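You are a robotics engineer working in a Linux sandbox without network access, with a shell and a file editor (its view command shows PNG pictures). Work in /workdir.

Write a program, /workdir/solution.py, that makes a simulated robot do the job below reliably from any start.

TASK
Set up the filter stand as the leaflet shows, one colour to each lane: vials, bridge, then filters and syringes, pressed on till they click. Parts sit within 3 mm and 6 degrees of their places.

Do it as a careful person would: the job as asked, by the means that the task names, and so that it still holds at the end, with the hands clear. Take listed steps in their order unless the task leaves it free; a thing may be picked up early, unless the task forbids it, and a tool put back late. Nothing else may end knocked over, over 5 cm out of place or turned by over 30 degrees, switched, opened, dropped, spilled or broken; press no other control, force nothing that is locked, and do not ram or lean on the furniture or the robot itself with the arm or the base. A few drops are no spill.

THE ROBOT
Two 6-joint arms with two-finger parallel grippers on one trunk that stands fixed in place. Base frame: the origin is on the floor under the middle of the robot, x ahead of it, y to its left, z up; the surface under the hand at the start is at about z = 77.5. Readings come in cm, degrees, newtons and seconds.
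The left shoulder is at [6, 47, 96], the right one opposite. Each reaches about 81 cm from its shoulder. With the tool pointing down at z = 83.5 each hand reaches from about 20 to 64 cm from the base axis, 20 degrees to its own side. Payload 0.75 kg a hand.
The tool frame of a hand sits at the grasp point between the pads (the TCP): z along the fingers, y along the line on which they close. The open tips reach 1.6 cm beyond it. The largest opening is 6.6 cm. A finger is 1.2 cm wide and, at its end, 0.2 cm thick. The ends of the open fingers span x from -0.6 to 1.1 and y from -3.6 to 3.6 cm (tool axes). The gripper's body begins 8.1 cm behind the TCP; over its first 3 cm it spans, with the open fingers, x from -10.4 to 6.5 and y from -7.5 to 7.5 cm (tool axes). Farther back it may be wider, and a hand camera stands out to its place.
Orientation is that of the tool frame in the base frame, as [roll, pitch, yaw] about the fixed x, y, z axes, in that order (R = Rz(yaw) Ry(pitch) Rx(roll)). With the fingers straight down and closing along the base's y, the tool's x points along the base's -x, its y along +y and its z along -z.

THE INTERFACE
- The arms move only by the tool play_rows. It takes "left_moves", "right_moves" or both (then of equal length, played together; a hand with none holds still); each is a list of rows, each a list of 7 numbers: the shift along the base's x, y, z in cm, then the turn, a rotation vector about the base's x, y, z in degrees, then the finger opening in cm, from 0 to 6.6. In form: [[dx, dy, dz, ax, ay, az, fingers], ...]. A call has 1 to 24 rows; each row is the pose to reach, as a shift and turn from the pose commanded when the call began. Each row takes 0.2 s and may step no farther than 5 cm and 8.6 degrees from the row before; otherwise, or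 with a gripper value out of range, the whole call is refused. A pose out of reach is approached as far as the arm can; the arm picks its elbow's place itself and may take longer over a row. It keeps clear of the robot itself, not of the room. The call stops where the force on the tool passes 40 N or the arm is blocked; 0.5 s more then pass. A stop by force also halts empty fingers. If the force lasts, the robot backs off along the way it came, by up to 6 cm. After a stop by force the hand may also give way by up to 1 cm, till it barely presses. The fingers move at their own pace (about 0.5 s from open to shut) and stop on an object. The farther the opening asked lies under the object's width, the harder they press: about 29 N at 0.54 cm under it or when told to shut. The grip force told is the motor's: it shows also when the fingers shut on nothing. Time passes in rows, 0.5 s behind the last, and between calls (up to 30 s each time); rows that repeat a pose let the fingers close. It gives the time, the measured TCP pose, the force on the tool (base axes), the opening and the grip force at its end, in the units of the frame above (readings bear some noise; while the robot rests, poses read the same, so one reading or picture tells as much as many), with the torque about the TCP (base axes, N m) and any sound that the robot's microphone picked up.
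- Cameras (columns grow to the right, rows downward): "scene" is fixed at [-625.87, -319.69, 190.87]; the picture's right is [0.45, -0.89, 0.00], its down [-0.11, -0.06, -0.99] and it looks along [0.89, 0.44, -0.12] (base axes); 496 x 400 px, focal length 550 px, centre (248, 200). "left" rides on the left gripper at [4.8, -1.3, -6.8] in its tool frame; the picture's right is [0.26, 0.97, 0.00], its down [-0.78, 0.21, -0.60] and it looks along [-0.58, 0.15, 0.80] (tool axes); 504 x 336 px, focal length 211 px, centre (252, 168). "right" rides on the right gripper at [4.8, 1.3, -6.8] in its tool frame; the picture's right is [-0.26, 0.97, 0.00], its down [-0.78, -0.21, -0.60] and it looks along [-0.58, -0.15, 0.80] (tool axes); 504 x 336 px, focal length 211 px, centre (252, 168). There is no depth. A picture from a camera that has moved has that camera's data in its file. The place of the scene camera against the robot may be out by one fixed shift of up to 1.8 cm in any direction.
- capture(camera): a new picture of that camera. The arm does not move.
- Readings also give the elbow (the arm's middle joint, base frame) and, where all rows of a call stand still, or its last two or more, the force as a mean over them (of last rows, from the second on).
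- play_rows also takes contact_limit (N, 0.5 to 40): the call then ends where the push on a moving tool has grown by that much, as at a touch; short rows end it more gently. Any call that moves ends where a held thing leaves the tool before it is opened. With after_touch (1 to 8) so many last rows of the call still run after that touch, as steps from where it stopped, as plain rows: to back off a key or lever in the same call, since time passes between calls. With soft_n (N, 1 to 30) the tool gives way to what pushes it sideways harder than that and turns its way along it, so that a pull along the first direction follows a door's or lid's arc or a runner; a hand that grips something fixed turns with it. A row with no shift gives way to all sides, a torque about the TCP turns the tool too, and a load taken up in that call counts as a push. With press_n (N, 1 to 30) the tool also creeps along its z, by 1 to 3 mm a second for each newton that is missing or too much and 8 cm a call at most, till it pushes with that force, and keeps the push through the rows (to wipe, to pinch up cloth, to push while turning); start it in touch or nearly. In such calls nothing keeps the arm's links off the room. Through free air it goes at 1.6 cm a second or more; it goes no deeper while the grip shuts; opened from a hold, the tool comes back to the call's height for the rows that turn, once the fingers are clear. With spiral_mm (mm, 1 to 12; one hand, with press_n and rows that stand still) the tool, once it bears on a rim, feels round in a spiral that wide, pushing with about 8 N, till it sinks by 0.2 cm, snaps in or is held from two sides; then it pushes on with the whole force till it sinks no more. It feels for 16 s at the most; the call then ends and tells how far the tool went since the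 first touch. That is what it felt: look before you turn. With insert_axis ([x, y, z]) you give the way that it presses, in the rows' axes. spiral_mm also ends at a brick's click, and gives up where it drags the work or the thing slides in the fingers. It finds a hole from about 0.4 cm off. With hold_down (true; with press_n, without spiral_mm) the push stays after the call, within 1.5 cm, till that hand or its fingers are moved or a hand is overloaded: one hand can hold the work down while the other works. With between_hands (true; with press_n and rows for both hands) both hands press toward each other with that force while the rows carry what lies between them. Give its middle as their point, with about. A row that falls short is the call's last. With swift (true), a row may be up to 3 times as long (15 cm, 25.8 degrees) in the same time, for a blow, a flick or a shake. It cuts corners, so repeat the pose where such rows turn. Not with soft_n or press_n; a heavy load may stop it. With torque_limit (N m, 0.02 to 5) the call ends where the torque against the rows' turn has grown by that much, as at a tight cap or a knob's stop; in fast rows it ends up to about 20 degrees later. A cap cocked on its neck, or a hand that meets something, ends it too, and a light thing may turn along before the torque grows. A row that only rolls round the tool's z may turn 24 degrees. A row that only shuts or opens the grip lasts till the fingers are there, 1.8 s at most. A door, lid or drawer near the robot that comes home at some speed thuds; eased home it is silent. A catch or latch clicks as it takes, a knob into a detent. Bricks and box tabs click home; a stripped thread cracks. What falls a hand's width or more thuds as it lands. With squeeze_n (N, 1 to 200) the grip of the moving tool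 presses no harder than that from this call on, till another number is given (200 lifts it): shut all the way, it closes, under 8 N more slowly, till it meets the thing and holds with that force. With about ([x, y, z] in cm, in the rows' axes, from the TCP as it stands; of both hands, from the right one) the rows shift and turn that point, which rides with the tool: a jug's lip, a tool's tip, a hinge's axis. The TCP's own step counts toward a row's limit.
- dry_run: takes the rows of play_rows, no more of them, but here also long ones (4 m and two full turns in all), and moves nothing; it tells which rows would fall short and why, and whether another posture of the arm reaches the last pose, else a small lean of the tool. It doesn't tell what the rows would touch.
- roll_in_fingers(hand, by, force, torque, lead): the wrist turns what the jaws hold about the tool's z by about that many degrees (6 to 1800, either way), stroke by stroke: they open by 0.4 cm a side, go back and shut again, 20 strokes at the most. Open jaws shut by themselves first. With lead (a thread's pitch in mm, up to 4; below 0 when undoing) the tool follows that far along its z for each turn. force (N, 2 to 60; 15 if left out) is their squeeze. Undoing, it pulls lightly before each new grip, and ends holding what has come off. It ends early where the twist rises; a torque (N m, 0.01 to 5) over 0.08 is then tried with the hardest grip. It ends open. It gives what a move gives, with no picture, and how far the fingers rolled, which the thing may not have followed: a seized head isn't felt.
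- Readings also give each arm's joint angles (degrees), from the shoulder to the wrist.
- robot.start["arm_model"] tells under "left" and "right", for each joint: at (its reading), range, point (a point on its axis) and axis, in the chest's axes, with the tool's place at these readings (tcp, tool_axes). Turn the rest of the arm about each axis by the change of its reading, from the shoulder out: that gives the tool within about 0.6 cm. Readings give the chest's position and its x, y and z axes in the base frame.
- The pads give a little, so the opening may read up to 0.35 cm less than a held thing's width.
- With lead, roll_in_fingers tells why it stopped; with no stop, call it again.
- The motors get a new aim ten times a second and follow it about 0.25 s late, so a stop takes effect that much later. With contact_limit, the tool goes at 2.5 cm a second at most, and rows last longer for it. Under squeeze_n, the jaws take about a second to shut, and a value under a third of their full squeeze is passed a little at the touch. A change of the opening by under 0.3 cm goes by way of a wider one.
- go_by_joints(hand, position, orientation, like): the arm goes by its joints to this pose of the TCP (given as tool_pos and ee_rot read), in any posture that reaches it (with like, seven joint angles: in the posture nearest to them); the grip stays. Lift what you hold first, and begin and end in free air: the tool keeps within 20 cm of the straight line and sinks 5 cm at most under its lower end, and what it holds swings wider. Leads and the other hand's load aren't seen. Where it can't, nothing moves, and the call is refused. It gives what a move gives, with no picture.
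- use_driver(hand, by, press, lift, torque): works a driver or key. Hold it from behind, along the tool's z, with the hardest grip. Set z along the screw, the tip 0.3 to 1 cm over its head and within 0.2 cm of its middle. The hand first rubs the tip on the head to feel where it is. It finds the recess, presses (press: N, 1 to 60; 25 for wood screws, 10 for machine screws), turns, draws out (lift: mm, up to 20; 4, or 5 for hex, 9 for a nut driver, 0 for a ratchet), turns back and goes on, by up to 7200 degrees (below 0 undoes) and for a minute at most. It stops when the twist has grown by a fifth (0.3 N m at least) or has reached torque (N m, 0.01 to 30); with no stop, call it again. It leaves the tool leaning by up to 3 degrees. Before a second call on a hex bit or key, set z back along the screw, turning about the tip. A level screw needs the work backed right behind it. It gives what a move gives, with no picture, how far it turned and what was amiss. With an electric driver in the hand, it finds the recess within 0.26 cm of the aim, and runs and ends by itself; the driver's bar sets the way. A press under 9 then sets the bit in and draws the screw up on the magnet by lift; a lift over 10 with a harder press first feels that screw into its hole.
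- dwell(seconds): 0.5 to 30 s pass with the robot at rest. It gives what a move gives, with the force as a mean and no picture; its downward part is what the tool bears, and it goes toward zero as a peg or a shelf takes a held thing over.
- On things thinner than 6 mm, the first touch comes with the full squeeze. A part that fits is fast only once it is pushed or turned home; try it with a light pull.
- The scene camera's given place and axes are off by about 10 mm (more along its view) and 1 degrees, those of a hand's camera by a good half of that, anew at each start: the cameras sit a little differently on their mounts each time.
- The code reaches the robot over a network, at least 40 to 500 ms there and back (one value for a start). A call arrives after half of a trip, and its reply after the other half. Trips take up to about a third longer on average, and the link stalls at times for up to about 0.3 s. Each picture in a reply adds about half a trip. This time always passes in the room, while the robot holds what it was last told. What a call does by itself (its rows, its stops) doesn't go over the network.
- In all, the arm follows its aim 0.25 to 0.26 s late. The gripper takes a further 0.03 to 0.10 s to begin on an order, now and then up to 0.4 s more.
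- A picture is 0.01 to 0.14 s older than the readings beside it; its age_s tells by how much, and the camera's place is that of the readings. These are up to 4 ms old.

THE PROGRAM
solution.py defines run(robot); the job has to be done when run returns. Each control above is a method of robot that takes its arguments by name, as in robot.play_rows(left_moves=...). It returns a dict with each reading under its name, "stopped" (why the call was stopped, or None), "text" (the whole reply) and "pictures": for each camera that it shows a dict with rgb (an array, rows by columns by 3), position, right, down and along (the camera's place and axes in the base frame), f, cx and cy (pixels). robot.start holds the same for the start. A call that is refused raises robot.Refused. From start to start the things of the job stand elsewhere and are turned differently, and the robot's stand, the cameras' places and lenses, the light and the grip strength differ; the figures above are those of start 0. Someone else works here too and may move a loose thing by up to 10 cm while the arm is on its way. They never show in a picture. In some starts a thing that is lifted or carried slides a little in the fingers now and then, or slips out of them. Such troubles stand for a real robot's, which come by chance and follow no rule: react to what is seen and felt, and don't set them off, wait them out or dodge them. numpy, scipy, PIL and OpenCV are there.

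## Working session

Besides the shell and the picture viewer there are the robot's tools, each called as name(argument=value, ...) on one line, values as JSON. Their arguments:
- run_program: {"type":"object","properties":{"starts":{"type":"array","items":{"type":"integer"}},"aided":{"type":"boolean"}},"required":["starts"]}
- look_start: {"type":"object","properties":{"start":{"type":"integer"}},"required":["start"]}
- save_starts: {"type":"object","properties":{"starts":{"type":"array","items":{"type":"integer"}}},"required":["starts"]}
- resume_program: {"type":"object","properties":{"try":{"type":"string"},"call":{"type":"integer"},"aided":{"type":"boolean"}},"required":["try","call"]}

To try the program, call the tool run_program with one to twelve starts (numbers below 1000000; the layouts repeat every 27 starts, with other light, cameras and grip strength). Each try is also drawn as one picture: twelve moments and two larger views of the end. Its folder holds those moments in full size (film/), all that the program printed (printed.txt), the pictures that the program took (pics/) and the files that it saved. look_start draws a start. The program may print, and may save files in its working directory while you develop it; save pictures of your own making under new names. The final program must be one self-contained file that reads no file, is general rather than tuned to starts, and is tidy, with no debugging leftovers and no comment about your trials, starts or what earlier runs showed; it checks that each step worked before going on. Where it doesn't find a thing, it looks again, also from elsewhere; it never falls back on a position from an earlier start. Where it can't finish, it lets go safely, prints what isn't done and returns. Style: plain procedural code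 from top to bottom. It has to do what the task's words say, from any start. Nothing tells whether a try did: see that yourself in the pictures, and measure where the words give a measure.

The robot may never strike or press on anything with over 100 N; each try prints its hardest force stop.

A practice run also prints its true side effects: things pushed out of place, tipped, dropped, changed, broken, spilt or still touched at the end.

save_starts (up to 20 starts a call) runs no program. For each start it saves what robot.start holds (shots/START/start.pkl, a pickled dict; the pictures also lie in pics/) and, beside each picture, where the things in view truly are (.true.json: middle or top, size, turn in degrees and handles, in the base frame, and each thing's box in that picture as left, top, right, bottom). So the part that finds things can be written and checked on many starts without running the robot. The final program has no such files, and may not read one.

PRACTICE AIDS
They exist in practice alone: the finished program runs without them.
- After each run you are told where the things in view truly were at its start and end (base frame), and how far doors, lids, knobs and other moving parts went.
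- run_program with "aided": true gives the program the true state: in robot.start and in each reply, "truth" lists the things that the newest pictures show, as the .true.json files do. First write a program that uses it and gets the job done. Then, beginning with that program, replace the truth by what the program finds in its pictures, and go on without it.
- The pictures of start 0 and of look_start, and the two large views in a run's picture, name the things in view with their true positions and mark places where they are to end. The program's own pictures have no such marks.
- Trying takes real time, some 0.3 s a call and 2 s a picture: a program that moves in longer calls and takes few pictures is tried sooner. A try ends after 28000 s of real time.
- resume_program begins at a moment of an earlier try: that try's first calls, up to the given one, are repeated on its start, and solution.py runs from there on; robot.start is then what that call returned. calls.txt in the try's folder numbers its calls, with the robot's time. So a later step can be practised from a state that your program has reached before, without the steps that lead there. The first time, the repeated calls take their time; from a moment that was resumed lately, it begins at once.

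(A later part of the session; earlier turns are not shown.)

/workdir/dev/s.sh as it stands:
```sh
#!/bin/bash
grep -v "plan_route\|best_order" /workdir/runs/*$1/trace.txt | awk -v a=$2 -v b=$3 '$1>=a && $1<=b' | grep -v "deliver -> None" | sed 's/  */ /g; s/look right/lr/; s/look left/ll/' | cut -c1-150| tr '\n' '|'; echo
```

```bash
cd /workdir && cat src/e_world.py
```

```text
# ---------------------------------------------------------------- what is known of arms and things

PARTS = [colour + ' ' + kind for kind in ('vial', 'filter', 'syringe') for colour in COLOURS]
SUPPORTS = ['stand', 'filter block', 'syringe block']
NAMES = ['stand', 'bridge'] + PARTS + SUPPORTS[1:] + ['monitor']
SIZE = 2 * 27 + 6 * len(NAMES)
CAL_SIGMA = np.r_[[2.5] * 6, .01, .7, .7, .5, .5, .2, .6, .6, .4, [.06] * 3, [.15] * 3]
SHAPE_SIGMA = np.array([.012, .012, .012, .06, .06, .06])
GRIPPED, SLIPPED, NUDGED = [.15, .03, .15, 1.5, 3, 1.5], [.4, .05, .4, 2, 8, 2], [.5, .5, 0, 0, 0, 3]
THINGS = {}
COV = np.zeros((SIZE, SIZE))


def reset_belief(states, sigma):
    COV[states] = COV[:, states] = 0
    COV[states, states] = np.diag(np.square(sigma))


def spread(name, pose, sigma):
    """The covariance of a thing's pose, from sigma along and about the axes of the hand or support it is on."""
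    A = carry(pose) if THINGS[name]['on'] in ARMS else np.kron(np.eye(2), pose[1].T)
    cov = A @ np.diag(np.square(sigma)) @ A.T
    if THINGS[name]['colour'] is not None:
        cov[5] = cov[:, 5] = 0
    return cov


def loosen(name, sigma):
    """Allows for a thing having shifted."""
    thing = THINGS[name]
    COV[thing['states'], thing['states']] += spread(name, thing['pose'], sigma)


def put(name, on, pose, sigma):
    """Takes a thing to be at this pose on the table (None), on another thing or in a hand."""
    THINGS[name].update(on=on, pose=pose)
    reset_belief(THINGS[name]['states'], np.zeros(6))
    loosen(name, sigma)


def known(kinds=None):
    return [name for name, thing in THINGS.items()
            if thing['pose'] is not None and (kinds is None or thing['kind'] in kinds)]


def where(name):
    if name is None:
        return ORIGIN
    if name in ARMS:
        return jaw(name)
    return compose(where(THINGS[name]['on']), THINGS[name]['pose'])


def root(name):
    """The hand that carries a thing, or else the thing at the bottom of its stack."""
    return name if name in ARMS or THINGS[name]['on'] is None else root(THINGS[name]['on'])


def slope(name, q=None):
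    """How the pose of a thing, or of a hand at the readings q, depends on all that is estimated."""
    H = np.zeros((6, SIZE))
    if name in ARMS:
        arm = ARMS[name]
        q = arm['q'] if q is None else q
        back = np.kron(np.eye(2), true_pose(name, q, arm['cal'])[1].T)
        J = back @ jacobian(name, q + arm['cal'][:6])
        H[:, arm['states']] = np.c_[J, J * loads(name, q), back[:, :3], np.eye(6)]
    elif name is not None:
        H = carry(THINGS[name]['pose']) @ slope(THINGS[name]['on'])
        H[:, THINGS[name]['states']] = np.eye(6)
    return H


def camera(pic):
    arm = ARMS[pic['hand']]
    return compose(true_pose(pic['hand'], pic['q'], arm['cal']), arm['camera'])


def camera_slope(pic):
    arm = ARMS[pic['hand']]
    H = carry(arm['camera']) @ slope(pic['hand'], pic['q'])
    H[:, arm['camera states']] = np.eye(6)
    return H


def relation(pic, name):
    rel = compose(invert(camera(pic)), where(name))
    return rel, slope(name) - carry(rel) @ camera_slope(pic)


def age(pic):
    """The part of the jaws' offset that no model explains fades as the posture changes."""
    arm = ARMS[pic['hand']]
    keep = np.exp(-.02 - norm(pic['q'] - arm['last seen']) / 50)
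    states = slice(arm['states'].stop - 6, arm['states'].stop)
    arm['cal'][15:] *= keep
    COV[states] *= keep
    COV[:, states] *= keep
    COV[states, states] += np.diag((1 - keep ** 2) * CAL_SIGMA[15:] ** 2)
    arm['last seen'] = pic['q']


def weigh(pic, name, found):
    """The Kalman step that a fit asks for: its change of the state and of the covariance, and how surprising it is."""
    rel, H = relation(pic, name)
    PH = COV @ H.T
    gap = pose_gap(rel, found['at'])
    if THINGS[name]['colour'] is not None:
        gap[5] = 0
    doubt = SHAPE_SIGMA + np.radians(norm(gap[3:])) * np.repeat([norm(gap[:3]), norm(gap[3:])], 3)
    damping = np.eye(6) + found['info'] @ (H @ PH + np.diag(doubt ** 2))
    force = np.linalg.solve(damping, found['pull'] + found['info'] @ gap)
    return PH @ force, PH @ np.linalg.solve(damping, found['info']) @ PH.T, force @ H @ PH @ force


def absorb(step, shrink):
    for arm in ARMS.values():
        arm['cal'] += step[arm['states']]
        arm['camera'] = nudge(arm['camera'], step[arm['camera states']])
    for name in known():
        THINGS[name]['pose'] = nudge(THINGS[name]['pose'], step[THINGS[name]['states']])
    COV[:] -= (shrink + shrink.T) / 2
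    for name in known(MIDDLES):
        if THINGS[name]['on'] is None and fallen(name):
            keep_on_table(name)


# ---------------------------------------------------------------- finding things in pictures

HUES = [(3, 18), (47, 20), (131, 35), (219, 25)]
REST = {'stand': 0, 'bridge': 0, 'vial': 0, 'filter': 1.0, 'syringe': .8}
# The coloured piece of each part, and the area with which it shows; place of the rows of patches across and up
TINT = {'vial': (VIAL['sleeve'], 9), 'filter': (FILTER['disc'], 4.5), 'syringe': (SYRINGE['sleeve'], 8)}
PATCH = {'stand': (-3.2, 1.94), 'bridge': (0, 2.84)}
# For a fallen part: where along it the middle of a coloured spot may be, and the tilts at which it comes to rest
MIDDLES = {'vial': (2.9,), 'filter': (1.45,), 'syringe': (6.7, 8.2), 'bridge': (2.8,)}
ATTITUDES = {'vial': (93, 53), 'filter': (35, 141), 'syringe': (87, 30), 'bridge': (-144, -90, 90, 144, 180)}
FAINT, FAIR, CLEAR = .38, .48, .55
OPAQUE = {'vial': 1, 'syringe': 4}
BARE, BARE_CORNER = np.zeros((34, 100), bool), np.array([26, -40])


def shot_pose(shot):
    axes = np.array([shot['right'], shot['down'], shot['along']]).T
    return np.array(shot['position'], float), Rot.from_matrix(axes).as_matrix()


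def balanced(rgb):
    """A picture without its colour cast; most of the room is grey."""
    img = np.asarray(rgb, np.float32)
    pixels = img[::4, ::4].reshape(-1, 3)
    pixels = pixels[(pixels.min(1) > 35) & (pixels.max(1) < 245)]
    return img / np.median(pixels / pixels.mean(1, keepdims=True), 0).clip(.85, 1.15) if len(pixels) > 500 else img


def picture(h, shot):
    img = balanced(shot['rgb'])
    lens = np.array([shot['f'], shot['cx'] - .5, shot['cy'] - .5])
    hue, saturation, value = cv2.split(cv2.cvtColor(cv2.GaussianBlur(img, (0, 0), .7) / 255, cv2.COLOR_RGB2HSV))
    blobs = []
    for colour, (middle, width) in enumerate(HUES):
        mask = (abs(wrap(hue - middle)) < width) & (saturation > .36) & (saturation * value > .09)
        labels, stats = cv2.connectedComponentsWithStats(mask.astype(np.uint8))[1:3]
        for k in np.flatnonzero(stats[1:, 4] > 12) + 1:
            pixels = np.argwhere(labels == k)[:, ::-1]
            blobs.append((colour, np.c_[(pixels - lens[1:]) / lens[0], np.ones(len(pixels))]))
    q = joints(h, *compose(shot_pose(shot), invert(ARMS[h]['mount'])))
    return dict(hand=h, img=img, lens=lens, blobs=blobs, fingers=fingers(ARMS[h]['opening'], 7.5), q=q)


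def find_fingers(h, pics):
    """Learns how the camera sits on the hand from the open fingers in its pictures."""
    arm = ARMS[h]
    mean = dict(pics[0], img=np.mean([pic['img'] for pic in pics], 0))
    grey = cv2.GaussianBlur(np.log(mean['img'].mean(2) + 10), (0, 0), 1)
    edges, rel = finger_outline(arm['opening']), invert(arm['mount'])
    P, u, n = edge_normals(edges, *rel, mean['lens'])
    across = np.arange(-1.8, 1.85, .12)
    shifts = np.array([[x, y, z] for z in np.arange(-2.7, 2.8, .3) for x in across for y in across])
    u = project((P + shifts[:, None]).reshape(-1, 3), mean['lens']).reshape(len(shifts), -1, 2)
    shift = shifts[np.clip(step_across(grey, u, 3 * n), -.5, .5).mean(1).argmax()]
    cov = carry(rel) @ np.diag([.3, .3, .8, .36, .36, .36]) @ carry(rel).T
    found = fit(mean, lambda _: edges, (rel[0] + shift, rel[1]), cov, 8, rel)
    if found and found['share'] > .4:
        rel, cov = found['rel'], np.linalg.inv(found['info'] + np.linalg.inv(cov))
    arm['camera'] = invert(rel)
    arm['camera cov'] = carry(arm['camera']) @ cov @ carry(arm['camera']).T + np.diag([.02 ** 2] * 3 + [.05 ** 2] * 3)


def viewer(pic, name):
    """A function that gives the edges of a thing which nothing hides, at any pose in this picture."""
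    thing, back = THINGS[name], invert(camera(pic))
    kind = thing['kind']
    others = [(compose(back, where(other)), SOLIDS[THINGS[other]['kind']]) for other in known() if other != name]

    def edges_at(rel):
        eye, up = invert(rel)[0], back[1][:, 2] @ rel[1]
        edges = silhouette(eye, up) if kind == 'bridge' and up[2] < .7 else outline(kind, thing['colour'], eye)
        P = edges[0] @ rel[1].T + rel[0]
        keep = in_picture(project(P, pic['lens']), P[:, 2])
        if kind == 'syringe' and thing['on'] not in ARMS:
            keep &= edges[3] < BRIGHT
        keep[keep] = ~hidden(eye, edges[0][keep], SOLIDS[kind][:OPAQUE.get(kind)], -.06)
        for pose, solids in [(invert(ARMS[pic['hand']]['camera']), pic['fingers'])] + others:
            if keep.any():
                keep[keep] = ~hidden(-pose[0] @ pose[1], (P[keep] - pose[0]) @ pose[1], solids, .06)
        return [v[keep] for v in edges]
    return edges_at


def fallen(name, pose=None):
    """Whether a loose thing, where it is or at this pose, has tipped over or come to rest on something else."""
    p, R = pose or where(name)
    propped = name == 'bridge' and p[2] + 12 * abs(R[2, 0]) > TABLE + .7
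    return R[2, 2] < .94 or p[2] > TABLE + 1.6 or propped


def lying(kind, spot, yaw, tilt, middle):
    """The pose of a part that rests on the table at this tilt, with the given point of its axis over the spot."""
    R = rz(yaw) @ turn([tilt, 0, 0])
    return np.r_[spot[:2] - middle * R[:2, 2], TABLE - (CLOUDS[kind] @ R[2]).min()], R


def keep_on_table(name):
    """Where a fallen thing is believed to reach into the table, moves the belief out of it by the likeliest way."""
    thing = THINGS[name]
    cov, points = COV[thing['states'], thing['states']], CLOUDS[thing['kind']]
    for _ in range(4):
        p, R = thing['pose']
        lowest = points[(points @ R[2]).argmin()]
        J, depth = np.r_[R[2], np.radians(np.cross(lowest, R[2]))], TABLE - .05 - p[2] - lowest @ R[2]
        thing['pose'] = nudge((p, R), cov @ J * max(0, depth) / (J @ cov @ J + .003))


def clutter(name):
    """A search tree of the spots on the table that other things take."""
    others = [other for other in known() if other != name and root(other) not in ARMS]
    points = [placed(CLOUDS[THINGS[other]['kind']], where(other))[:, :2] for other in others]
    return cKDTree(np.concatenate(points + [np.zeros((1, 2))]))


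def slate_bars(pic, slate):
    """Place and bearing of the two clearest narrow bars in this map of the picture."""
    eye, axes = camera(pic)
    cells = np.moveaxis(np.mgrid[15:72:.4, -70:70:.4, TABLE + 2:TABLE + 3], 0, -1)[:, :, 0]
    u = project((cells.reshape(-1, 3) - eye) @ axes, pic['lens']).reshape(*cells.shape[:2], 2)
    plan, peaks = cv2.remap(slate, u.astype(np.float32), None, cv2.INTER_LINEAR), []
    for yaw in range(0, 180, 3):
        along, across = np.tensordot(rz(-yaw)[:2, :2], np.mgrid[-35:36, -35:36] * .4, 1)
        strips = [(abs(along) < 12.6) & (abs(across - offset) < .7) for offset in (0, -3.2, 3.2)]
        middle, *beside = [cv2.filter2D(plan, -1, strip / strip.sum()) for strip in strips]
        score = middle - np.maximum(*beside)
        peaks.append((score.max(), cells.reshape(-1, 3)[score.argmax()], yaw))
    peaks = [top for k, top in enumerate(peaks) if top[0] > max(3, peaks[k - 1][0], peaks[(k + 1) % len(peaks)][0])]
    return [top[1:] for top in sorted(peaks, key=lambda top: -top[0])[:2]]


def tipped_bridges(pic):
    """Poses at which the bridge, on its side or on its back, would explain a blue-grey bar in the picture."""
    img, back, out = cv2.GaussianBlur(pic['img'], (0, 0), 1), invert(camera(pic)), []
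    slate = np.clip(img[..., 2] - .94 * img[..., 0], 0, 24) * (img[..., 0] > .75 * img[..., 2])
    shifts = np.array([[x, y, 0] for x in np.arange(-9, 9.1, .5) for y in np.arange(-1.5, 1.6, .3)])
    for (spot, yaw), tilt in itertools.product(slate_bars(pic, slate), ATTITUDES['bridge']):
        options = []
        for angle in yaw + np.arange(-3, 3.1, 1.5):
            pose = lying('bridge', spot, angle, tilt, 2)
            rel, steps = compose(back, pose), shifts @ rz(angle).T
            P, _, n = edge_normals(silhouette(invert(rel)[0], pose[1][2]), *rel, pic['lens'])
            u = project((P + (steps @ back[1].T)[:, None]).reshape(-1, 3), pic['lens']).reshape(len(steps), -1, 2)
            contrast = step_across(slate, u, -n * .4 * pic['lens'][0] / norm(rel[0])).clip(0).sum(1)
            options.append((contrast.max(), (pose[0] + steps[contrast.argmax()], pose[1])))
        out.append(max(options, key=lambda option: option[0])[1])
    return out


def coloured_spots(pic, colours, z, area, radius=0):
    """Colour and place of spots of about this area, were they at the height z; with radius, by a round thing's foot."""
    (eye, axes), spots = camera(pic), []
    for colour, rays in pic['blobs']:
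        rays = rays @ axes.T
        ray = rays[np.argmin(rays[:, 2] / np.linalg.norm(rays, axis=1))] if radius else rays.mean(0)
        depth = (TABLE + z - eye[2]) / min(ray[2], -1e-3)
        spot = eye + depth * ray + radius * np.r_[ray[:2], 0] / norm(ray[:2])
        size = len(rays) * (depth / pic['lens'][0]) ** 2 / norm(ray)
        if colour in colours and 15 < spot[0] < 85 and abs(spot[1]) < 85 and .15 < size / area < 2.5:
            spots.append((colour, spot))
    return spots


def patch_rows(pic, kind):
    """Level poses at which the stand or the bridge would explain pairs of coloured patches."""
    eye, spots, out = camera(pic)[0], coloured_spots(pic, range(4), PATCH[kind][1], 5.5), []
    pairs = [(a, b) for a in spots for b in spots if a[0] < b[0]]
    for (i, a), (j, b) in sorted(pairs, key=lambda pair: pair[0][0] - pair[1][0]):
        scale, R = (LANES[j] - LANES[i]) / max(norm(b - a), .1), rz(bearing(b - a))
        p = eye + ((a + b) / 2 - eye) * (scale if j - i > 1 else 1) - R @ [(LANES[i] + LANES[j]) / 2, *PATCH[kind]]
        if .7 < scale < 1.3 and all(norm(p - other[0]) > 4 or norm(R - other[1]) > .3 for other in out):
            out.append((p, R))
    return out


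def guesses(pic, name, tipped):
    """Poses at which a thing, upright or fallen, would explain something in the picture."""
    kind, colour = THINGS[name]['kind'], THINGS[name]['colour']
    if not tipped and kind in PATCH:
        return patch_rows(pic, kind)
    if not tipped:
        (radius, z, _), area = TINT[kind]
        spots = coloured_spots(pic, [colour], REST[kind] + z, area, radius)
        return [(np.r_[spot[:2], TABLE + REST[kind]], EYE) for _, spot in spots]
    if kind == 'bridge':
        return tipped_bridges(pic) + patch_rows(pic, kind)
    poses = []
    for tilt, middle, shelf in itertools.product(ATTITUDES[kind], MIDDLES[kind], [None] + known(SUPPORTS + ['bridge'])):
< truncated lines 317-333 >
...ped:
        return np.array([5, 5, 3, 12, 12, 20] if pose[0][2] > TABLE + 2 else [5, 5, 1.2, 7, 7, 20])
    if kind in TINT:
        return np.array([5, 5, .3 if kind == 'vial' else .05, .7, .7, 0])
    return np.array([5, 5, .03, .1, .1, 20])


def settled(pose, name, tipped):
    """The pose of a thing that hasn't fallen, set level on the table or in its block."""
    level = np.r_[pose[0][:2], TABLE + REST.get(THINGS[name]['kind'], 0)], rz(bearing(pose[1][:, 0]))
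    return pose if tipped else level


def set_loose(name, pose, share=1.0):
    """Takes a thing to stand or lie about at this pose."""
    tipped = fallen(name, pose)
    put(name, None, settled(pose, name, tipped), looseness(name, pose, tipped) * share)


def candidates(pic, name, near=None, tipped=False):
    """All good fits of a thing to the picture, if need be only within near cm of its last place."""
    view, H, edges_at, out = camera(pic), camera_slope(pic), viewer(pic, name), []
    for pose in guesses(pic, name, tipped):
        rel, rest = compose(invert(view), pose), settled(pose, name, tipped)
        cov = carry(rel) @ H @ COV @ H.T @ carry(rel).T + np.diag(SHAPE_SIGMA ** 2)
        if near is not None and norm((pose[0] - where(name)[0])[:2]) > near + 3 * np.sqrt(cov[0, 0] + cov[1, 1]):
            continue
        width = np.clip(pic['lens'][0] / norm(rel[0]) * (1.5 if THINGS[name]['kind'] in PATCH else .7), 3.5, 14)
        cov, prior = cov + spread(name, pose, looseness(name, rest, tipped)), compose(invert(view), rest)
        found = fit(pic, edges_at, rel, cov, width, prior)
        if tipped and convincing(found, .3):
            found = fit(pic, edges_at, found['rel'], cov, 3, prior)
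        white = tipped and name == 'bridge' and convincing(found, .7) and found['count'] >= 35
        if white or (convincing(found, CLEAR) and found['tinted'] >= 40):
            found.update(pose=settled(compose(view, found['rel']), name, tipped),
                         score=found['count'] * found['match'] ** 4)
            out.append(found)
    return out


def track(pic, name, match=FAIR):
    """Refines the belief by a thing that shows where it is expected. Gives None if it can't show there at all."""
    rel, H = relation(pic, name)
    cov = H @ COV @ H.T + np.diag(SHAPE_SIGMA ** 2)
    edges_at = viewer(pic, name)
    edges = edges_at(rel)
    if len(edges[0]) < 24:
        return None
    J = edge_slopes(edges, rel, pic['lens'])[2]
    blur = np.sqrt(np.einsum('ni,ij,nj->n', J, cov, J).max())
    found = fit(pic, edges_at, rel, cov, np.clip(2.5 * blur + 1.5, 3, pic['lens'][0] / norm(rel[0]) + 3))
    if convincing(found, match):
        step, shrink, surprise = weigh(pic, name, found)
        if surprise < 30:
            absorb(step, shrink)
            explain(pic, outline('bridge', None, None) if SLATE in edges[3] else edges, found['rel'])
            if THINGS[name]['on'] is None and THINGS[name]['kind'] in ('vial', 'filter'):
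                tell_ends(pic, name, found['rel'])
            return True
    return False


def tell_ends(pic, name, rel):
    """Sums what speaks for a part's top being its top: a vial's narrow neck, a filter's white face.

    Turns the belief over where the sum speaks against it.
    """
    thing, middle = THINGS[name], MIDDLES[THINGS[name]['kind']][0] * UP
    eye = invert(rel)[0] - middle
    steep, across = eye[2] / norm(eye), rz(bearing(eye))[:, 1]

    def colours(points):
        u = project(points @ rel[1].T + rel[0], pic['lens']).astype(np.float32)
        return cv2.remap(pic['img'], u[None], None, cv2.INTER_LINEAR, borderMode=cv2.BORDER_REPLICATE)[0] + 10
    if thing['kind'] == 'vial':
        light = [[[np.log(colours(s * r * across + span((z - .2) * UP, (z + .2) * UP)).mean()) for r in (1.26, 1.6)]
                  for s in (-1, 1)] for z in (.55, 5.35)]
        foot, neck = np.minimum(abs(np.diff(light)), .3).mean((1, 2))
        thing['ends'] += (foot - neck) * (1 - steep ** 2)
    else:
        face = colours(ring(0, FILTER['disc'][2 if steep > 0 else 1], .75, 16, 0)[0])
        thing['ends'] += (np.median(face.min(1) / face.max(1)) - .65) * steep
    if thing['ends'] < 0:
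        thing['ends'] *= -1
        set_loose(name, compose(thing['pose'], (2 * middle, turn([180, 0, 0]))), .2)


def tell_lanes(pic):
    """Which end of a fallen bridge is which shows only in its colours. Turns the belief round if they say so."""
    rel, evidence = relation(pic, 'bridge')[0], 0
    eye = invert(rel)[0]
    for k, x in enumerate(LANES):
        P = placed(ring(x, BRIDGE['deck'], 1.1, 12, k)[0], rel)
        u = project(P, pic['lens'])
        colours = pic['img'][tuple(u[in_picture(u, P[:, 2])].astype(int).T[::-1])] + 10
        evidence += (colours @ (CHANNELS[k] - CHANNELS[3 - k]) / colours.max(1)).sum() / 12
    if evidence < -.6 and eye[2] - BRIDGE['deck'] > .2 * norm(eye):
        thing = THINGS['bridge']
        sigma = GRIPPED if thing['on'] else [.3, .3, .2, 2, 2, 2]
        put('bridge', thing['on'], compose(thing['pose'], (np.zeros(3), rz(180))), sigma)


def notice_slip(pic, name):
    """Moves the belief if a part shows clearly better as slid in the fingers, or swung about their closing line."""
    thing, edges_at = THINGS[name], viewer(pic, name)
    hand = invert(ARMS[thing['on']]['camera'])
    down = -jaw(thing['on'])[1][2] * [1, 0, 1]

    def slid(drop, angle, sigma):
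        rel = compose(hand, compose((drop * down, ry(angle)), thing['pose']))
        return fit(pic, edges_at, rel, spread(name, thing['pose'], sigma) + np.diag(SHAPE_SIGMA ** 2), 6)
    still = slid(0, 0, GRIPPED)
    angles = (0,) if convincing(still) else (0, -8, 8, -16, 16, -26, 26, -38, 38)
    fits = [slid(drop, angle, SLIPPED) for drop in (0, .4, -.4, .8, 1.3) for angle in angles]
    best = max((found for found in fits if convincing(found, FAINT)), key=lambda found: found['count'], default=None)
    if best and best['count'] > 1.15 * (still['count'] if still else 0) + 4:
        put(name, thing['on'], compose(invert(hand), best['rel']), GRIPPED)


def explain(pic, edges, rel):
    """Takes the coloured spots that belong to a thing out of those that are still to be explained."""
    P = edges[0] @ rel[1].T + rel[0]
    for colour in range(4):
        u = (P[:, :2] / P[:, 2:])[edges[3] == colour].astype(np.float32)
        if len(u) > 2:
            rim = cv2.convexHull(u)
            pic['blobs'] = [(k, rays) for k, rays in pic['blobs']
                            if k != colour or cv2.pointPolygonTest(rim, rays[:, :2].mean(0).tolist(), False) < 0]


def refind(pic, name, near):
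    """Looks for a loose thing round its last place, and takes it as moved only if nothing else explains it."""
    last, tipped = where(name), fallen(name)
    fits = [f for f in candidates(pic, name, near, tipped) if f['pose'][1][:, 2] @ last[1][:, 2] > 0]
    if not fits:
        return False
    found = max(fits, key=lambda f: f['score'])
    gap, H = pose_gap(last, found['pose']), relation(pic, name)[1]
    shifted = norm(gap[:2]) > .6 + 3 * np.sqrt(np.trace(H[:2] @ COV @ H[:2].T))
    turned = THINGS[name]['colour'] is None and abs(gap[5]) > 4 + 3 * np.sqrt(H[5] @ COV @ H[5])
    if tipped or shifted or turned or weigh(pic, name, found)[2] > 30:
        set_loose(name, found['pose'])
    absorb(*weigh(pic, name, found)[:2])
    return True


def retrack(pic, name):
    """Tracks a thing anew, allowing for the stand or block under it having been nudged."""
    before = COV.copy()
    loosen(root(name), NUDGED)
    if track(pic, name, CLEAR):
        return True
    COV[:] = before
    return False


def agree(a, b):
    return norm(b[0] - a[0]) < 3 and a[1][:, 2] @ b[1][:, 2] > .95


def discover(name, pics, least=0.0, attitudes=(False,)):
    """Places a thing where most pictures agree on it, if their support is enough."""
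    found = [[f for tipped in attitudes for f in candidates(pic, name, None, tipped)] for pic in pics]
    best = least, None, None
    for pic, f in ((pic, f) for pic, fits in zip(pics, found) for f in fits):
        alike = [[g['score'] for g in fits if agree(f['pose'], g['pose'])] for fits in found]
        support = f['score'] + sum(max(scores, default=0) for scores in alike)
        best = max(best, (support, pic, f), key=lambda option: option[0])
    pic, f = best[1:]
    if f:
        set_loose(name, f['pose'])
        age(pic)
        absorb(*weigh(pic, name, f)[:2])
    return f is not None


def nearest_first(pics, name):
    return sorted(pics, key=lambda pic: norm(camera(pic)[0] - where(name)[0]))


def recover(name, pics, least):
    """Finds a thing that may have fallen in the pictures, and which way round it lies."""
    if not discover(name, pics, least, (False, True)):
        return False
    THINGS[name]['ends'] = .05 if fallen(name) else .4
    loosen(name, [0, 0, .15, .6, .6, 0])
    for pic in nearest_first(pics, name):
        age(pic)
        track(pic, name)
    return True


def place_block(kind):
    """The block lies under the row of parts that stand in it."""
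    spots = np.array([where(name)[0] for name in known([kind])])
    if len(spots) > 1:
        along = np.linalg.svd(spots[:, :2] - spots[:, :2].mean(0))[2][0]
        offsets = spots[:, :2] @ along
        middle = spots[:, :2].mean(0) + along * ((offsets.min() + offsets.max()) / 2 - offsets.mean())
        put(kind + ' block', None, (np.r_[middle, TABLE], rz(bearing(along))), [.3, .3, .03, .1, .1, 2])


def follow_block(kind, before, seen):
    """Where parts have moved and their block is gone from its place, it has taken the unseen ones along."""
    names = [name for name in known([kind, kind + ' block']) if THINGS[name]['on'] is None and not fallen(name)]
    shown = [name for name in names if seen[name]]
    old, new = np.array([before[name] for name in shown]), np.array([where(name)[0] for name in shown])
    if shown and not seen[kind + ' block'] and norm(new - old) > 1.5:
        R = rz(bearing(new[-1] - new[0]) - bearing(old[-1] - old[0]))
        for name in set(names) - set(shown):
            pose = new.mean(0) + R @ (where(name)[0] - old.mean(0)), R @ where(name)[1]
            set_loose(name, pose, np.array([.12, .12, 1, 1, 1, .2]))


def screen_rays(pic):
    """Eye and direction of rays through a picture, each with 1 where it meets dark blue and -1 where something else."""
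    img = cv2.resize(pic['img'], None, fx=1 / 8, fy=1 / 8, interpolation=cv2.INTER_AREA) + 1
    light = img.mean(2) / np.percentile(img.mean(2), 95)
    blue = img[..., 2] / img[..., :2].mean(2)
    blue = (blue > 1.14 * np.median(blue[light > .25])) & (img[..., 0] > .75 * img[..., 1])
    blue = (blue & (light > .14) & (light < .4)).astype(np.uint8)
    signs = np.where(cv2.morphologyEx(blue, cv2.MORPH_OPEN, np.ones((2, 2), np.uint8)), 1, np.where(light > .3, -1, 0))
    cells, (eye, axes) = np.argwhere(signs), camera(pic)
    rays = np.c_[(8 * cells[:, ::-1] + 3.5 - pic['lens'][1:]) / pic['lens'][0], np.ones(len(cells))] @ axes.T
    return np.c_[np.tile(eye, (len(rays), 1)), rays, signs[tuple(cells.T)]]


def place_monitor(pics):
    """Lays the monitor's screen over the dark blue in the pictures."""
    sights = [rays for rays in map(screen_rays, pics) if (rays[:, 6] > 0).sum() > 10]
    if not sights:
        return
    eyes, rays, signs = np.split(np.concatenate(sights), [3, 6], 1)
    best = 0, np.array([55.0, 0, TABLE]), -90
    grids = ((24, 90), 3, range(-60, 61, 10)), ((6, 6), 1, range(-18, 19, 3)), ((2, 2), .4, range(-5, 6))
    for reach, step, sweep in grids:
        middle, yaw = best[1:]
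        for R in [rz(yaw + angle) for angle in sweep]:
            E, V, slides = (eyes - middle) @ R, rays @ R, np.arange(-reach[1], reach[1] + .1, step)
            for y in np.arange(-reach[0], reach[0] + .1, step):
                t = (y - E[:, 1]) / V[:, 1]
                level = (t > 0) & (abs(E[:, 2] + t * V[:, 2] - 20.5) < 12.5)
                scores = (abs((E[:, 0] + t * V[:, 0])[level] - slides[:, None]) < 15) @ signs[level, 0]
                if scores.max() > best[0]:
                    best = scores.max(), middle + R @ [slides[scores.argmax()], y, 0], bearing(R[:, 0])
    if best[0] > .4 * (signs > 0).sum():
        put('monitor', None, (best[1], rz(best[2])), np.zeros(6))


def map_table(pics):
    """Marks the square centimetres of the table that are bare but for the things of the job."""
    cells = np.c_[np.argwhere(np.ones_like(BARE)) + BARE_CORNER, np.full(BARE.size, TABLE)]
    votes = np.zeros(len(cells))
    for pic in pics:
        eye, axes = camera(pic)
        Y = (cells - eye) @ axes
        u = project(Y, pic['lens'])
        seen = in_picture(u, Y[:, 2]) & (u[:, 1] < 115)
        if seen.sum() > 200:
            column, row = u[seen].astype(int).T
            light = pic['img'][row, column].max(1)
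            vote = np.where(light < 1.7 * np.percentile(light, 30), 1, -.6)
            for name in known(['bridge', 'vial']):
                back = invert(where(name))
                vote[hidden(placed(eye, back), placed(cells[seen], back), SOLIDS[THINGS[name]['kind']], .7)] = .01
            votes[seen] += vote
    BARE[:] = cv2.erode((votes > 0).reshape(BARE.shape).astype(np.uint8), np.ones((3, 3), np.uint8))


def study(pics):
    """Finds the things in a round of pictures, and with them the errors of the arms."""
    for name in ['stand', 'bridge'] + PARTS:
        for pic in nearest_first(pics, name) if discover(name, pics) else []:
            age(pic)
            tinted = (viewer(pic, name)(relation(pic, name)[0])[3] < BRIGHT).sum()
            if tinted >= 40 and track(pic, name) is False:
                found = max(candidates(pic, name, 1), key=lambda f: f['score'], default=None)
                if found and weigh(pic, name, found)[2] < 30:
                    absorb(*weigh(pic, name, found)[:2])


def begin_belief():
    for arm in ARMS.values():
        reset_belief(arm['states'], CAL_SIGMA)
        reset_belief(arm['camera states'], np.zeros(6))
        COV[arm['camera states'], arm['camera states']] = arm['camera cov']


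def begin(start):
    note(start)
    for k, (h, arm) in enumerate(ARMS.items()):
        mount = compose(invert(read_pose(start, h)), shot_pose(start['pictures'][h]))
        arm.update({'command': arm['q'].copy(), 'lead': np.zeros(6), 'exact': False, 'grip': 6.6, 'cal': np.zeros(21),
                    'mount': mount, 'camera': mount, 'last seen': arm['q'],
                    'states': slice(27 * k, 27 * k + 21), 'camera states': slice(27 * k + 21, 27 * k + 27)})
    for k, name in enumerate(NAMES):
        colour, kind = (COLOURS.index(name.split()[0]), name.split()[1]) if name in PARTS else (None, name)
        THINGS[name] = dict(kind=kind, colour=colour, pose=None, on=None, ends=np.inf, misses=0,
                            states=slice(54 + 6 * k, 60 + 6 * k))
```

```bash
cd /workdir && cat src/d_move.py src/b_shape.py
```

```text
# ---------------------------------------------------------------- driving the arms

ROBOT = {}
ARMS = {'left': {}, 'right': {}}
SOUNDS, BUMPS = [], []


def read_pose(reply, h):
    axes = Rot.from_euler('xyz', reply[h + '_ee_rot'], degrees=True).as_matrix()
    return np.array(reply[h + '_tool_pos'], float), axes


def note(reply):
    for h, arm in ARMS.items():
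        arm.update(q=joints(h, *read_pose(reply, h)), opening=reply[h + '_opening'])
    SOUNDS.extend(re.findall('snap|click|pop|thud', str(reply.get('heard'))))


def jaw(h):
    return true_pose(h, ARMS[h]['q'], ARMS[h]['cal'])


def friction(h, q):
    """How far each joint sags from its command, and the half width of the band in which it sticks."""
    p, R, points, _ = chain(h, q)
    reach = norm((p - 12 * R[:, 2] - points[0])[:2]) - 33
    low = np.array([-.2, -.1 + .02 * reach, 0, -.1, -.15, -.1])
    high = np.array([.2, 1.4 + .06 * reach, .85, .1, .25, .1])
    return (low + high) / 2, (high - low) / 2


def between(h, a, b, shift, angle):
    """Joint steps from a to b, none of which moves the tool by more than shift or angle."""
    n = max(1, int(np.ceil(abs(b - a).max() / 12)))
    while True:
        path = [a + (b - a) * k / n for k in range(n + 1)]
        poses = [chain(h, q)[:2] for q in path]
        steps = [pose_gap(u, v) for u, v in zip(poses, poses[1:])]
        worst = max(max(norm(step[:3]) / shift, norm(step[3:]) / angle) for step in steps)
        if worst <= 1:
            return path[1:]
        n = max(n + 1, int(n * worst))


def play(h, commands):
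    """Plays joint commands as rows. Gives False if the arm was stopped on its way."""
    arm = ARMS[h]
    path = [q for a, b in zip([arm['command']] + commands, commands) for q in between(h, a, b, 4.8, 8.3)]
    for i in range(0, len(path), 24):
        p0, R0 = chain(h, arm['command'])[:2]
        poses = [chain(h, q)[:2] for q in path[i:i + 24]]
        rows = [[float(v) for v in (*(p - p0), *unturn(R @ R0.T), arm['grip'])] for p, R in poses]
        try:
            reply = ROBOT['it'].play_rows(**{h + '_moves': rows})
        except ROBOT['it'].Refused:
            return False
        note(reply)
        arm['command'] = path[i:i + 24][-1]
        if re.search('force|blocked', reply['stopped'] or ''):
            BUMPS.append(h)
        if reply['stopped'] or 'out of reach' in reply['text'] or norm(read_pose(reply, h)[0] - poses[-1][0]) > 9:
            arm.update(command=arm['q'].copy(), lead=np.zeros(6), exact=False)
            return False
    return True


def follow(h, path):
    """Takes the arm through these joint readings, commanding ahead by sag and friction."""
    arm = ARMS[h]
    commands = []
    for last, q in zip([arm['q']] + path, path):
        arm['lead'] = np.clip(arm['lead'] + (q - last) / .06, -1, 1)
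        sag, band = friction(h, q)
        commands.append(q - sag + arm['lead'] * band)
    return play(h, commands + commands[-1:])


def straight(h, start, goal, step):
    """Joint readings along the straight line between two poses of the jaws."""
    gap = pose_gap(start, goal)
    n = int(np.ceil(max(norm(gap[:3]) / step, norm(gap[3:]) / 5, .1)))
    return [aim(h, *nudge(start, gap * k / n), ARMS[h]['cal']) for k in range(1, n + 1)]


def glide(h, goal, step=1.5):
    return follow(h, straight(h, jaw(h), goal, step))


def synchronise(h):
    """Makes the commanded pose known again, which it isn't at the start or after a stop."""
    arm = ARMS[h]
    q = arm['q'] - friction(h, arm['q'])[0]
    p, R = chain(h, q)[:2]
    try:
        reply = ROBOT['it'].go_by_joints(hand=h, position=p.tolist(), like=np.insert(q, 2, 0).tolist(),
                                         orientation=Rot.from_matrix(R).as_euler('xyz', degrees=True).tolist())
    except ROBOT['it'].Refused:
        return
    note(reply)
    arm.update(command=q, lead=np.zeros(6), exact=not reply['stopped'])


def inch(h, dq, rows=2):
    """A small step of single joints from the last command; the others rest amid their friction."""
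    arm = ARMS[h]
    lead = np.where(abs(dq) > .02, np.sign(dq), 0)
    start = arm['command'] + (lead - arm['lead']) * friction(h, arm['q'])[1] * [.8, .85, .58, .8, .8, .8]
    arm['lead'] = lead
    return play(h, [start + dq * k / rows for k in range(1, rows + 1)] + [start + dq])


def levers(h, point):
    """How far a point that rides with the tool goes for a degree of each joint."""
    points, axes = chain(h, ARMS[h]['q'])[2:]
    return np.radians(np.cross(axes, point - points)).T


def centre(h, offset, spot, tolerance):
    """Brings a point given in the jaw frame over a spot, where the shoulder alone will lower it."""
    for _ in range(5):
        p, R = jaw(h)
        point = p + R @ offset
        J = levers(h, point)
        miss = spot - point
        miss = miss[:2] - J[:2, 1] * miss[2] / J[2, 1]
        if norm(miss) < tolerance:
            return True
        A = J[:2, [0, 2]] - np.outer(J[:2, 1], J[2, [0, 2]]) / J[2, 1]
        dq = np.linalg.solve(A.T @ A + .004 * np.eye(2), A.T @ miss)
        dq = np.clip(dq * (abs(dq) * np.linalg.norm(A, axis=0) > .5 * tolerance), -.5, .5) * [.9, .75]
        if not inch(h, np.array([dq[0], 0, dq[1], 0, 0, 0])):
            break
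    return False


def sink(h, depth):
    """Lowers the tool by the shoulder alone, which pushes straight down and not aside."""
    dq = depth / -levers(h, jaw(h)[0])[2, 1]
    return inch(h, np.array([0, dq, 0, 0, 0, 0]), int(np.ceil(depth / .2)))


def swung(h, pose, rise):
    """The pose from which the shoulder alone lowers the jaws by rise to the given one."""
    q = aim(h, *pose, ARMS[h]['cal'])
    return true_pose(h, q - [0, np.degrees(rise / norm((pose[0] - shoulder(h))[:2])), 0, 0, 0, 0], ARMS[h]['cal'])


def set_grip(h, opening):
    ARMS[h]['grip'] = opening
    inch(h, np.zeros(6), 3)
    if opening > 0 and abs(ARMS[h]['opening'] - opening) > .3:
        inch(h, np.zeros(6), 3)


# ---------------------------------------------------------------- shapes of the things

# An edge shows in one channel: as one of the lanes' colours, as bright, as dark, or as the bridge's blue-grey
COLOURS = ['red', 'yellow', 'green', 'blue']
BRIGHT, DARK, SLATE = 4, 5, 6
CHANNELS = np.array([[1, -.5, -.5], [.5, .5, -1], [-.5, 1, -.5], [-.6, -.4, 1],
                     [1 / 3] * 3, [-1 / 3] * 3, [-.7, 0, 1]], np.float32)
# Sizes, from the middle of each thing's foot. Lengths and widths are half ones; a round piece is radius, foot, top.
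STAND = dict(length=12.83, width=4.82, top=1.9, post=11.3, well=1.49, patch=(1.6, -4.3, -2.1))
BRIDGE = dict(length=12.61, width=1.61, deck=2.82, eye=.43, patch=(1.6, 1.4))
VIAL = dict(sleeve=(1.42, 1.33, 4.52))
FILTER = dict(disc=(1.645, 1.0, 1.9), fillet=.09, face=1.05)
SYRINGE = dict(tip=(.213, .07, .7), barrel=(.852, .986, 4.5), piston=(.764, 3.694, 4.5), sleeve=(.875, 4.874, 8.455),
               rod=(.54, 9.3, 11.877), thumb=(.928, 11.877, 12.11))
BLOCKS = {'filter block': dict(length=10.62, width=3.22, top=2.0, hole=.6),
          'syringe block': dict(length=10.62, width=3.22, top=4.8, hole=.98)}
LANES = (np.arange(4) - 1.5) * 5.0
SLOTS = (np.arange(4) - 1.5) * 5.2


def hull(points):
    """A convex solid: its planes, middle, radius and points."""
    points = np.array(points, float)
    middle = (points.min(0) + points.max(0)) / 2
    planes = np.unique(ConvexHull(points).equations.round(6), axis=0)
    return planes, middle, np.linalg.norm(points - middle, axis=1).max(), points


def span(a, b):
    return np.linspace(a, b, 2 + int(norm(np.subtract(b, a))))


def hexahedron(corners):
    corners = np.array(corners, float)
    wires = [span(corners[i], corners[i + k]) for k in (1, 2, 4) for i in range(8) if not i & k]
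    return (*hull(corners)[:3], np.concatenate(wires))


def box(a, b, z0, z1, x=0.0, y=0.0):
    return hexahedron([[x + i * a, y + j * b, z] for i in (-1, 1) for j in (-1, 1) for z in (z0, z1)])


def rod(r, z0, z1, x=0.0):
    return hull([[x + r * np.cos(a), r * np.sin(a), z] for a in np.arange(16) * np.pi / 8 for z in span(z0, z1)])


def cloud(solids):
    points = np.concatenate([solid[3] for solid in solids])
    return points[np.unique(np.round(points / .7), axis=0, return_index=True)[1]]


SOLIDS = {
    'stand': [box(12.85, 4.85, 0, 1.88)]
    + [rod(r, 1.9, z, x) for x in (-11.3, 11.3) for r, z in ((.75, 7.2), (.4, 10.1))],
    'bridge': [box(12.6, 1.6, 1.6, 2.82)] + [box(1.3, 1.6, 0, 1.6, x) for x in (-11.3, 11.3)]
    + [rod(r, *ends, x) for x in LANES for r, ends in ((.5, (2.8, 3.6)), (.17, (.05, 1.6)))],
    'vial': [rod(1.4, 1.4, 4.5), rod(1.4, 0, 5.7)],
    'filter': [rod(1.57, 1.15, 1.9), rod(.5, 1.8, 2.8), rod(.2, 0, 1.0)],
    'syringe': [rod(.84, 4.9, 8.4), rod(.44, 8.2, 12.0), rod(.8, 12.0, 12.1), rod(.7, 1.2, 3.7), rod(1.3, 8.8, 9.05),
                rod(.84, 1.1, 4.9), rod(.2, 0, 1.0)],
    'filter block': [box(10.6, 3.2, 0, 2.0)],
    'syringe block': [box(10.6, 3.2, 0, 4.8)],
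    'monitor': [box(18.3, 3.2, 4.5, 36.3, 0, .5), box(10, 9.8, 0, 2.5, 0, 2.8)],
}
CLOUDS = {kind: cloud(solids) for kind, solids in SOLIDS.items()}


def side(a, b, n, inward, channel):
    """Edge samples: points, tangents, the way into the feature, and the colour channel it shows in."""
    a, b = np.array(a, float), np.array(b, float)
    t = .12 + .76 * (np.arange(n) + .5) / n
    tangent, inward = (b - a) / norm(b - a), np.array(inward, float)
    return a + t[:, None] * (b - a), np.tile(tangent, (n, 1)), np.tile(inward, (n, 1)), np.full(n, channel)


def frame(x0, x1, y0, y1, z, channel, n=6, m=6):
    return ([side([x0, y, z], [x1, y, z], n, [0, s, 0], channel) for y, s in ((y0, 1), (y1, -1))]
            + [side([x, y0, z], [x, y1, z], m, [s, 0, 0], channel) for x, s in ((x0, 1), (x1, -1))])


def ring(x, z, r, n, channel, way=1):
    a = np.arange(n) * 2 * np.pi / n
    u = np.c_[np.cos(a), np.sin(a), 0 * a]
    return [x, 0, z] + r * u, np.cross(UP, u), -way * u, np.full(n, channel)


def drum(r, z0, z1, channel, eye, n=40, m=8, ends=(0, 1), capped=True):
    """The outline of an upright cylinder, or of a mere sleeve, as seen from eye."""
    out = []
    for end in ends:
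        z = (z0, z1)[end]
        P, T, I, K = ring(0, z, r, n, channel)
        wall = ((P - eye) * I).sum(1) > 0
        cap = capped and (eye[2] > z if end else eye[2] < z)
        I = I if cap else np.tile(UP * (-1 if end else 1), (n, 1))
        out.append([v[wall != cap] for v in (P, T, I, K)])
    d = np.hypot(eye[0], eye[1])
    for s in (-1, 1) if d > 1.05 * r else ():
        a = np.arctan2(eye[1], eye[0]) + s * np.arccos(r / d)
        u = np.array([np.cos(a), np.sin(a), 0])
        out.append(side(r * u + z0 * UP, r * u + z1 * UP, m, -u, channel))
    return out


def rounded(parts, fillet, eye):
    """An outline grown by the radius of its rounded edges."""
    P, T, I, K = (np.concatenate(v) for v in zip(*parts))
    n = np.cross(T, P - eye)
    n *= -np.sign((n * I).sum(1))[:, None] / np.linalg.norm(n, axis=1, keepdims=True)
    return [(P + fillet * n, T, -n, K)]


def slab(a, b, z, eye):
    """The outline of a white block on the dark table."""
    out = []
    for u, v in (([a, 0, 0], [0, b, 0]), ([-a, 0, 0], [0, b, 0]), ([0, b, 0], [a, 0, 0]), ([0, -b, 0], [a, 0, 0])):
        u, v = np.array(u), np.array(v)
        near = (eye - u) @ u > 0
        lift = 0 if near else z
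        out.append(side(u - v + lift * UP, u + v + lift * UP, int(2.5 * norm(v)), UP if near else -u / norm(u), BRIGHT))
    return out


def silhouette(eye, up):
    """The outline of the bridge's lit, blue-grey faces, which are all that shows of it when it has tipped over."""
    half, width = [(BRIDGE['length'], BRIDGE['deck']), (BRIDGE['length'], 0), (10, 0), (10, 1.6)], BRIDGE['width']
    corners = np.array([[x, 0, z] for x, z in half + [(-x, z) for x, z in half[::-1]]])
    ends = np.roll(corners, -1, 0)
    faces = [np.cross(b - a, EYE[1]) / norm(b - a) for a, b in zip(corners, ends)]
    edges = [(a + width * y, b + width * y, n, y) for a, b, n in zip(corners, ends, faces) for y in (-EYE[1], EYE[1])]
    edges += [(corners[k] - width * EYE[1], corners[k] + width * EYE[1], faces[k - 1], faces[k])
              for k in (0, 1, 2, 5, 6, 7)]
    parts = [side(EYE[0], -EYE[0], 0, UP, SLATE)]
    for a, b, *normals in edges:
        dark = [n for n in normals if (eye - a) @ n < 0 or up @ n < .35]
        if len(dark) == 1:
            parts.append(side(a, b, 4 + int(norm(b - a)), -dark[0], SLATE))
    return [np.concatenate(v) for v in zip(*parts)]


def outline(kind, colour, eye):
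    """The edges by which a thing of this kind and colour shows from eye, in its own frame."""
    if kind == 'stand':
        a, b, z, (half, y0, y1) = (STAND[key] for key in ('length', 'width', 'top', 'patch'))
        parts = frame(-a, a, -b, b, z, BRIGHT, 24, 10)
        for k, x in enumerate(LANES):
            parts += frame(x - half, x + half, y0, y1, z + .04, k) + [ring(x, z, STAND['well'], 20, DARK)]
    elif kind == 'bridge':
        a, b, z, (half, y) = (BRIDGE[key] for key in ('length', 'width', 'deck', 'patch'))
        parts = frame(-a, a, -b, b, z, BRIGHT, 24, 4)
        parts += [ring(x, z, BRIDGE['eye'], 12, DARK) for x in (-STAND['post'], STAND['post'])]
        for k, x in enumerate(LANES):
            parts += frame(x - half, x + half, -y, y, z + .02, k)
    elif kind == 'vial':
        parts = drum(*VIAL['sleeve'], colour, eye, 48, 12, capped=False)
    elif kind == 'filter':
        (r, foot, top), fillet = FILTER['disc'], FILTER['fillet']
        parts = rounded(drum(r - fillet, foot + fillet, top - fillet, colour, eye, 56, 3), fillet, eye)
        if eye[2] > top + .15 * np.hypot(eye[0], eye[1]):
            parts.append(ring(0, top, FILTER['face'], 24, colour, -1))
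    elif kind == 'syringe':
        parts = drum(*SYRINGE['sleeve'], colour, eye, 24, 14, (0, 1) if eye[2] < SYRINGE['sleeve'][2] else (0,), False)
        parts += drum(*SYRINGE['rod'], colour, eye, 0, 10, ())
        parts += drum(*SYRINGE['thumb'], colour, eye, 28, 1)
        parts += drum(*SYRINGE['piston'], DARK, eye, 20, 0, (0,), False)
        parts += drum(*SYRINGE['barrel'], BRIGHT, eye, 24, 12, (0,), False)
        parts += drum(*SYRINGE['tip'], BRIGHT, eye, 10, 3, (0,), False)
    else:
        a, b, z, hole = (BLOCKS[kind][key] for key in ('length', 'width', 'top', 'hole'))
        parts = slab(a, b, z, eye) + [ring(x, z, hole, 16, DARK) for x in SLOTS]
    return [np.concatenate(v) for v in zip(*parts)]


def finger_corners(opening, s, back):
    """Inner and outer corners of one finger, so far behind its end, in the jaw frame."""
    y = opening / 2
    return np.array([[x, s * (y + w), 1.51 - back] for x in (-.249 - .357 * back, .74 + .202 * back)
                     for w in (.007 + .099 * back, .192 + .436 * back)])


def fingers(opening, length):
    return [hexahedron(np.r_[finger_corners(opening, s, 0), finger_corners(opening, s, length)]) for s in (-1, 1)]


def finger_outline(opening):
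    parts = []
    for s in (-1, 1):
        tip, mid, far = (finger_corners(opening, s, back) for back in (0, 4.2, 5.5))
        if opening > 2.5:
            parts += [side(tip[0], far[0], 24, [.3, s, 0], DARK), side(tip[0], tip[2], 8, [0, s, -1], DARK)]
        parts.append(side(tip[3], mid[3], 24, [-1, 0, -.2], DARK))
    return [np.concatenate(v) for v in zip(*parts)]


def distance(points, solids):
    """About how near the points come to the solids; below 0 if one lies inside."""
    return min((points @ solid[0][:, :3].T + solid[0][:, 3]).max(1).min() for solid in solids)


def hidden(eye, points, solids, slack):
    """Which points lie behind one of the solids, these grown by slack."""
    out = np.zeros(len(points), bool)
    rays = points - eye
    length = (rays ** 2).sum(1)
    for planes, middle, radius, _ in solids:
        t = np.clip(rays @ (middle - eye) / length, 0, 1)
        near = np.flatnonzero(((eye + t[:, None] * rays - middle) ** 2).sum(1) < (radius + max(slack, 0)) ** 2)
        if len(near):
            gap = planes[:, :3] @ eye + planes[:, 3] - slack
            rate = rays[near] @ planes[:, :3].T
            t = -gap / np.where(abs(rate) < 1e-9, 1e-9, rate)
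            enter = np.where(rate <= -1e-9, t, 0).max(1)
            leave = np.where(rate > -1e-9, t, 1).min(1)
            out[near] |= np.maximum(enter, 0) < np.minimum(leave, 1 - .25 / np.sqrt(length[near]))
    return out
```

```bash
cd /workdir && ls runs | tail -12; ls runs/*062_start328; dev/s.sh 062_start328 100 345
```

```text
061_start316
061_start317
061_start319
062_start320
062_start321
062_start323
062_start324
062_start325
062_start327
062_start328
062_start329
062_start376
calls.txt
film
film.png
log.pkl
pics
printed.txt
solution.py
trace.txt
105 take -> True|105 fit_part left yellow vial|107 ll stand -> s rv yv rf gf bf fb|110 ll yellow vial -> s yv gv gf|111 set_down left yellow vial 1.25|111 lower left yellow vial 0.35 -> True|120 set_down -> True|122 fit_part -> True|122 ll yellow vial -> s rv yv gv gf! fb|123 deliver blue vial|123 plan left blue vial at [69.01 36.23 77.4 ] tilt 20 az -4|123 take left blue vial|124 ll blue vial -> bv|126 ll blue vial -> bv|128 ll blue vial -> bv|133 take -> True|133 fit_part left blue vial|134 ll stand -> s bv|137 ll blue vial -> s bv|138 set_down left blue vial 1.25|138 lower left blue vial 0.35 -> True|147 set_down -> True|149 fit_part -> True|149 ll blue vial -> s bv|150 deliver bridge|150 plan left bridge at [37.38 0.01 77.51] tilt 20 az -88|150 take left bridge|152 ll bridge -> s b rv yv rf yf gf bf fb|154 ll bridge -> s b rv rf yf gf bf fb|156 ll bridge -> b rv rf yf gf bf fb|160 take -> True|160 fit_part left bridge|161 ll stand -> s b rv yv gv gs bs|164 ll bridge -> b ys gs bs|165 set_down left bridge 3.0|165 lower left bridge 0.35 -> True|175 set_down -> True|177 fit_part -> True|177 ll bridge -> s b ys gs bs sb|178 deliver red filter|179 plan right red filter at [ 45.45 -23.12 78.48] tilt 36 az -44|179 take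 right red filter|180 lr red filter -> rf yf bf rs gs fb sb|182 lr red filter -> rf yf gf bf rs fb sb|184 lr red filter -> rf gf bf rs ys fb sb|188 take -> True|188 fit_part right red filter|190 lr stand -> b gv bv rf|193 lr red filter -> s b yv gv bv rf|194 snap_in right red filter 0.75|194 lower right red filter 1.35|205 !! play_rows None snap |205 lower -> True|205 snap_in -> True|207 fit_part -> True|207 lr red filter -> s b yv gv bv rf|208 deliver yellow filter|208 plan right yellow filter at [ 47.47 -33.39 78.48] tilt 45 az -44|208 take right yellow filter|209 lr yellow filter -> yf ys bs sb|211 lr yellow filter -> yf bf sb|213 lr yellow filter -> yf bf|219 take -> True|219 fit_part right yellow filter|221 lr stand -> b bv rf yf|224 lr yellow filter -> b gv bv rf yf|225 snap_in right yellow filter 0.75|225 lower right yellow filter 1.35|244 !! play_rows None snap |244 lower -> True|244 snap_in -> True|246 fit_part -> True|246 lr yellow filter -> b bv rf yf|247 deliver blue filter|247 plan right blue filter at [ 46.47 -28.28 78.48] tilt 57 az -20|247 take right blue filter|249 lr blue filter -> bf rs ys gs bs fb sb|251 lr blue filter -> bf rs ys gs fb sb|253 lr blue filter -> bf rs ys fb|257 take -> True|257 fit_part right blue filter|259 lr stand -> b bf|262 lr blue filter -> b bf|263 snap_in right blue filter 0.75|263 lower right blue filter 1.35|279 !! play_rows None snap |279 lower -> True|279 snap_in -> True|281 fit_part -> True|281 lr blue filter -> b yf bf|282 deliver green filter|282 plan right green filter at [ 44.44 -18.02 78.48] tilt 51 az -44|282 take right green filter|284 lr green filter -> gf rs ys fb sb|286 lr green filter -> gf rs ys fb sb|288 lr green filter -> gf rs ys bs fb|292 take -> True|292 fit_part right green filter|294 lr stand -> b yf gf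 bf|297 lr green filter -> b bv yf gf bf|299 lr green filter -> b yf gf bf|300 snap_in right green filter 0.75|300 lower right green filter 1.35 -> False|315 snap_in -> False|316 !! play_rows None snap |317 lr stand -> b! yf! gf bf!|319 lr stand -> s b! gv bv yf! gf!|321 !! play_rows None pop |321 lr stand -> b! rf! yf! gf! bf!|324 lr green filter -> b! yf! gf! bf!|325 snap_in right green filter 0.75|325 lower right green filter 1.35 -> True|334 snap_in -> False|336 lr stand -> b! yf! gf! bf!|338 lr stand -> b! bv! yf! gf! bf!|340 lr stand -> b! rf! yf! gf! bf!|341 search stand|344 ll stand -> |
```

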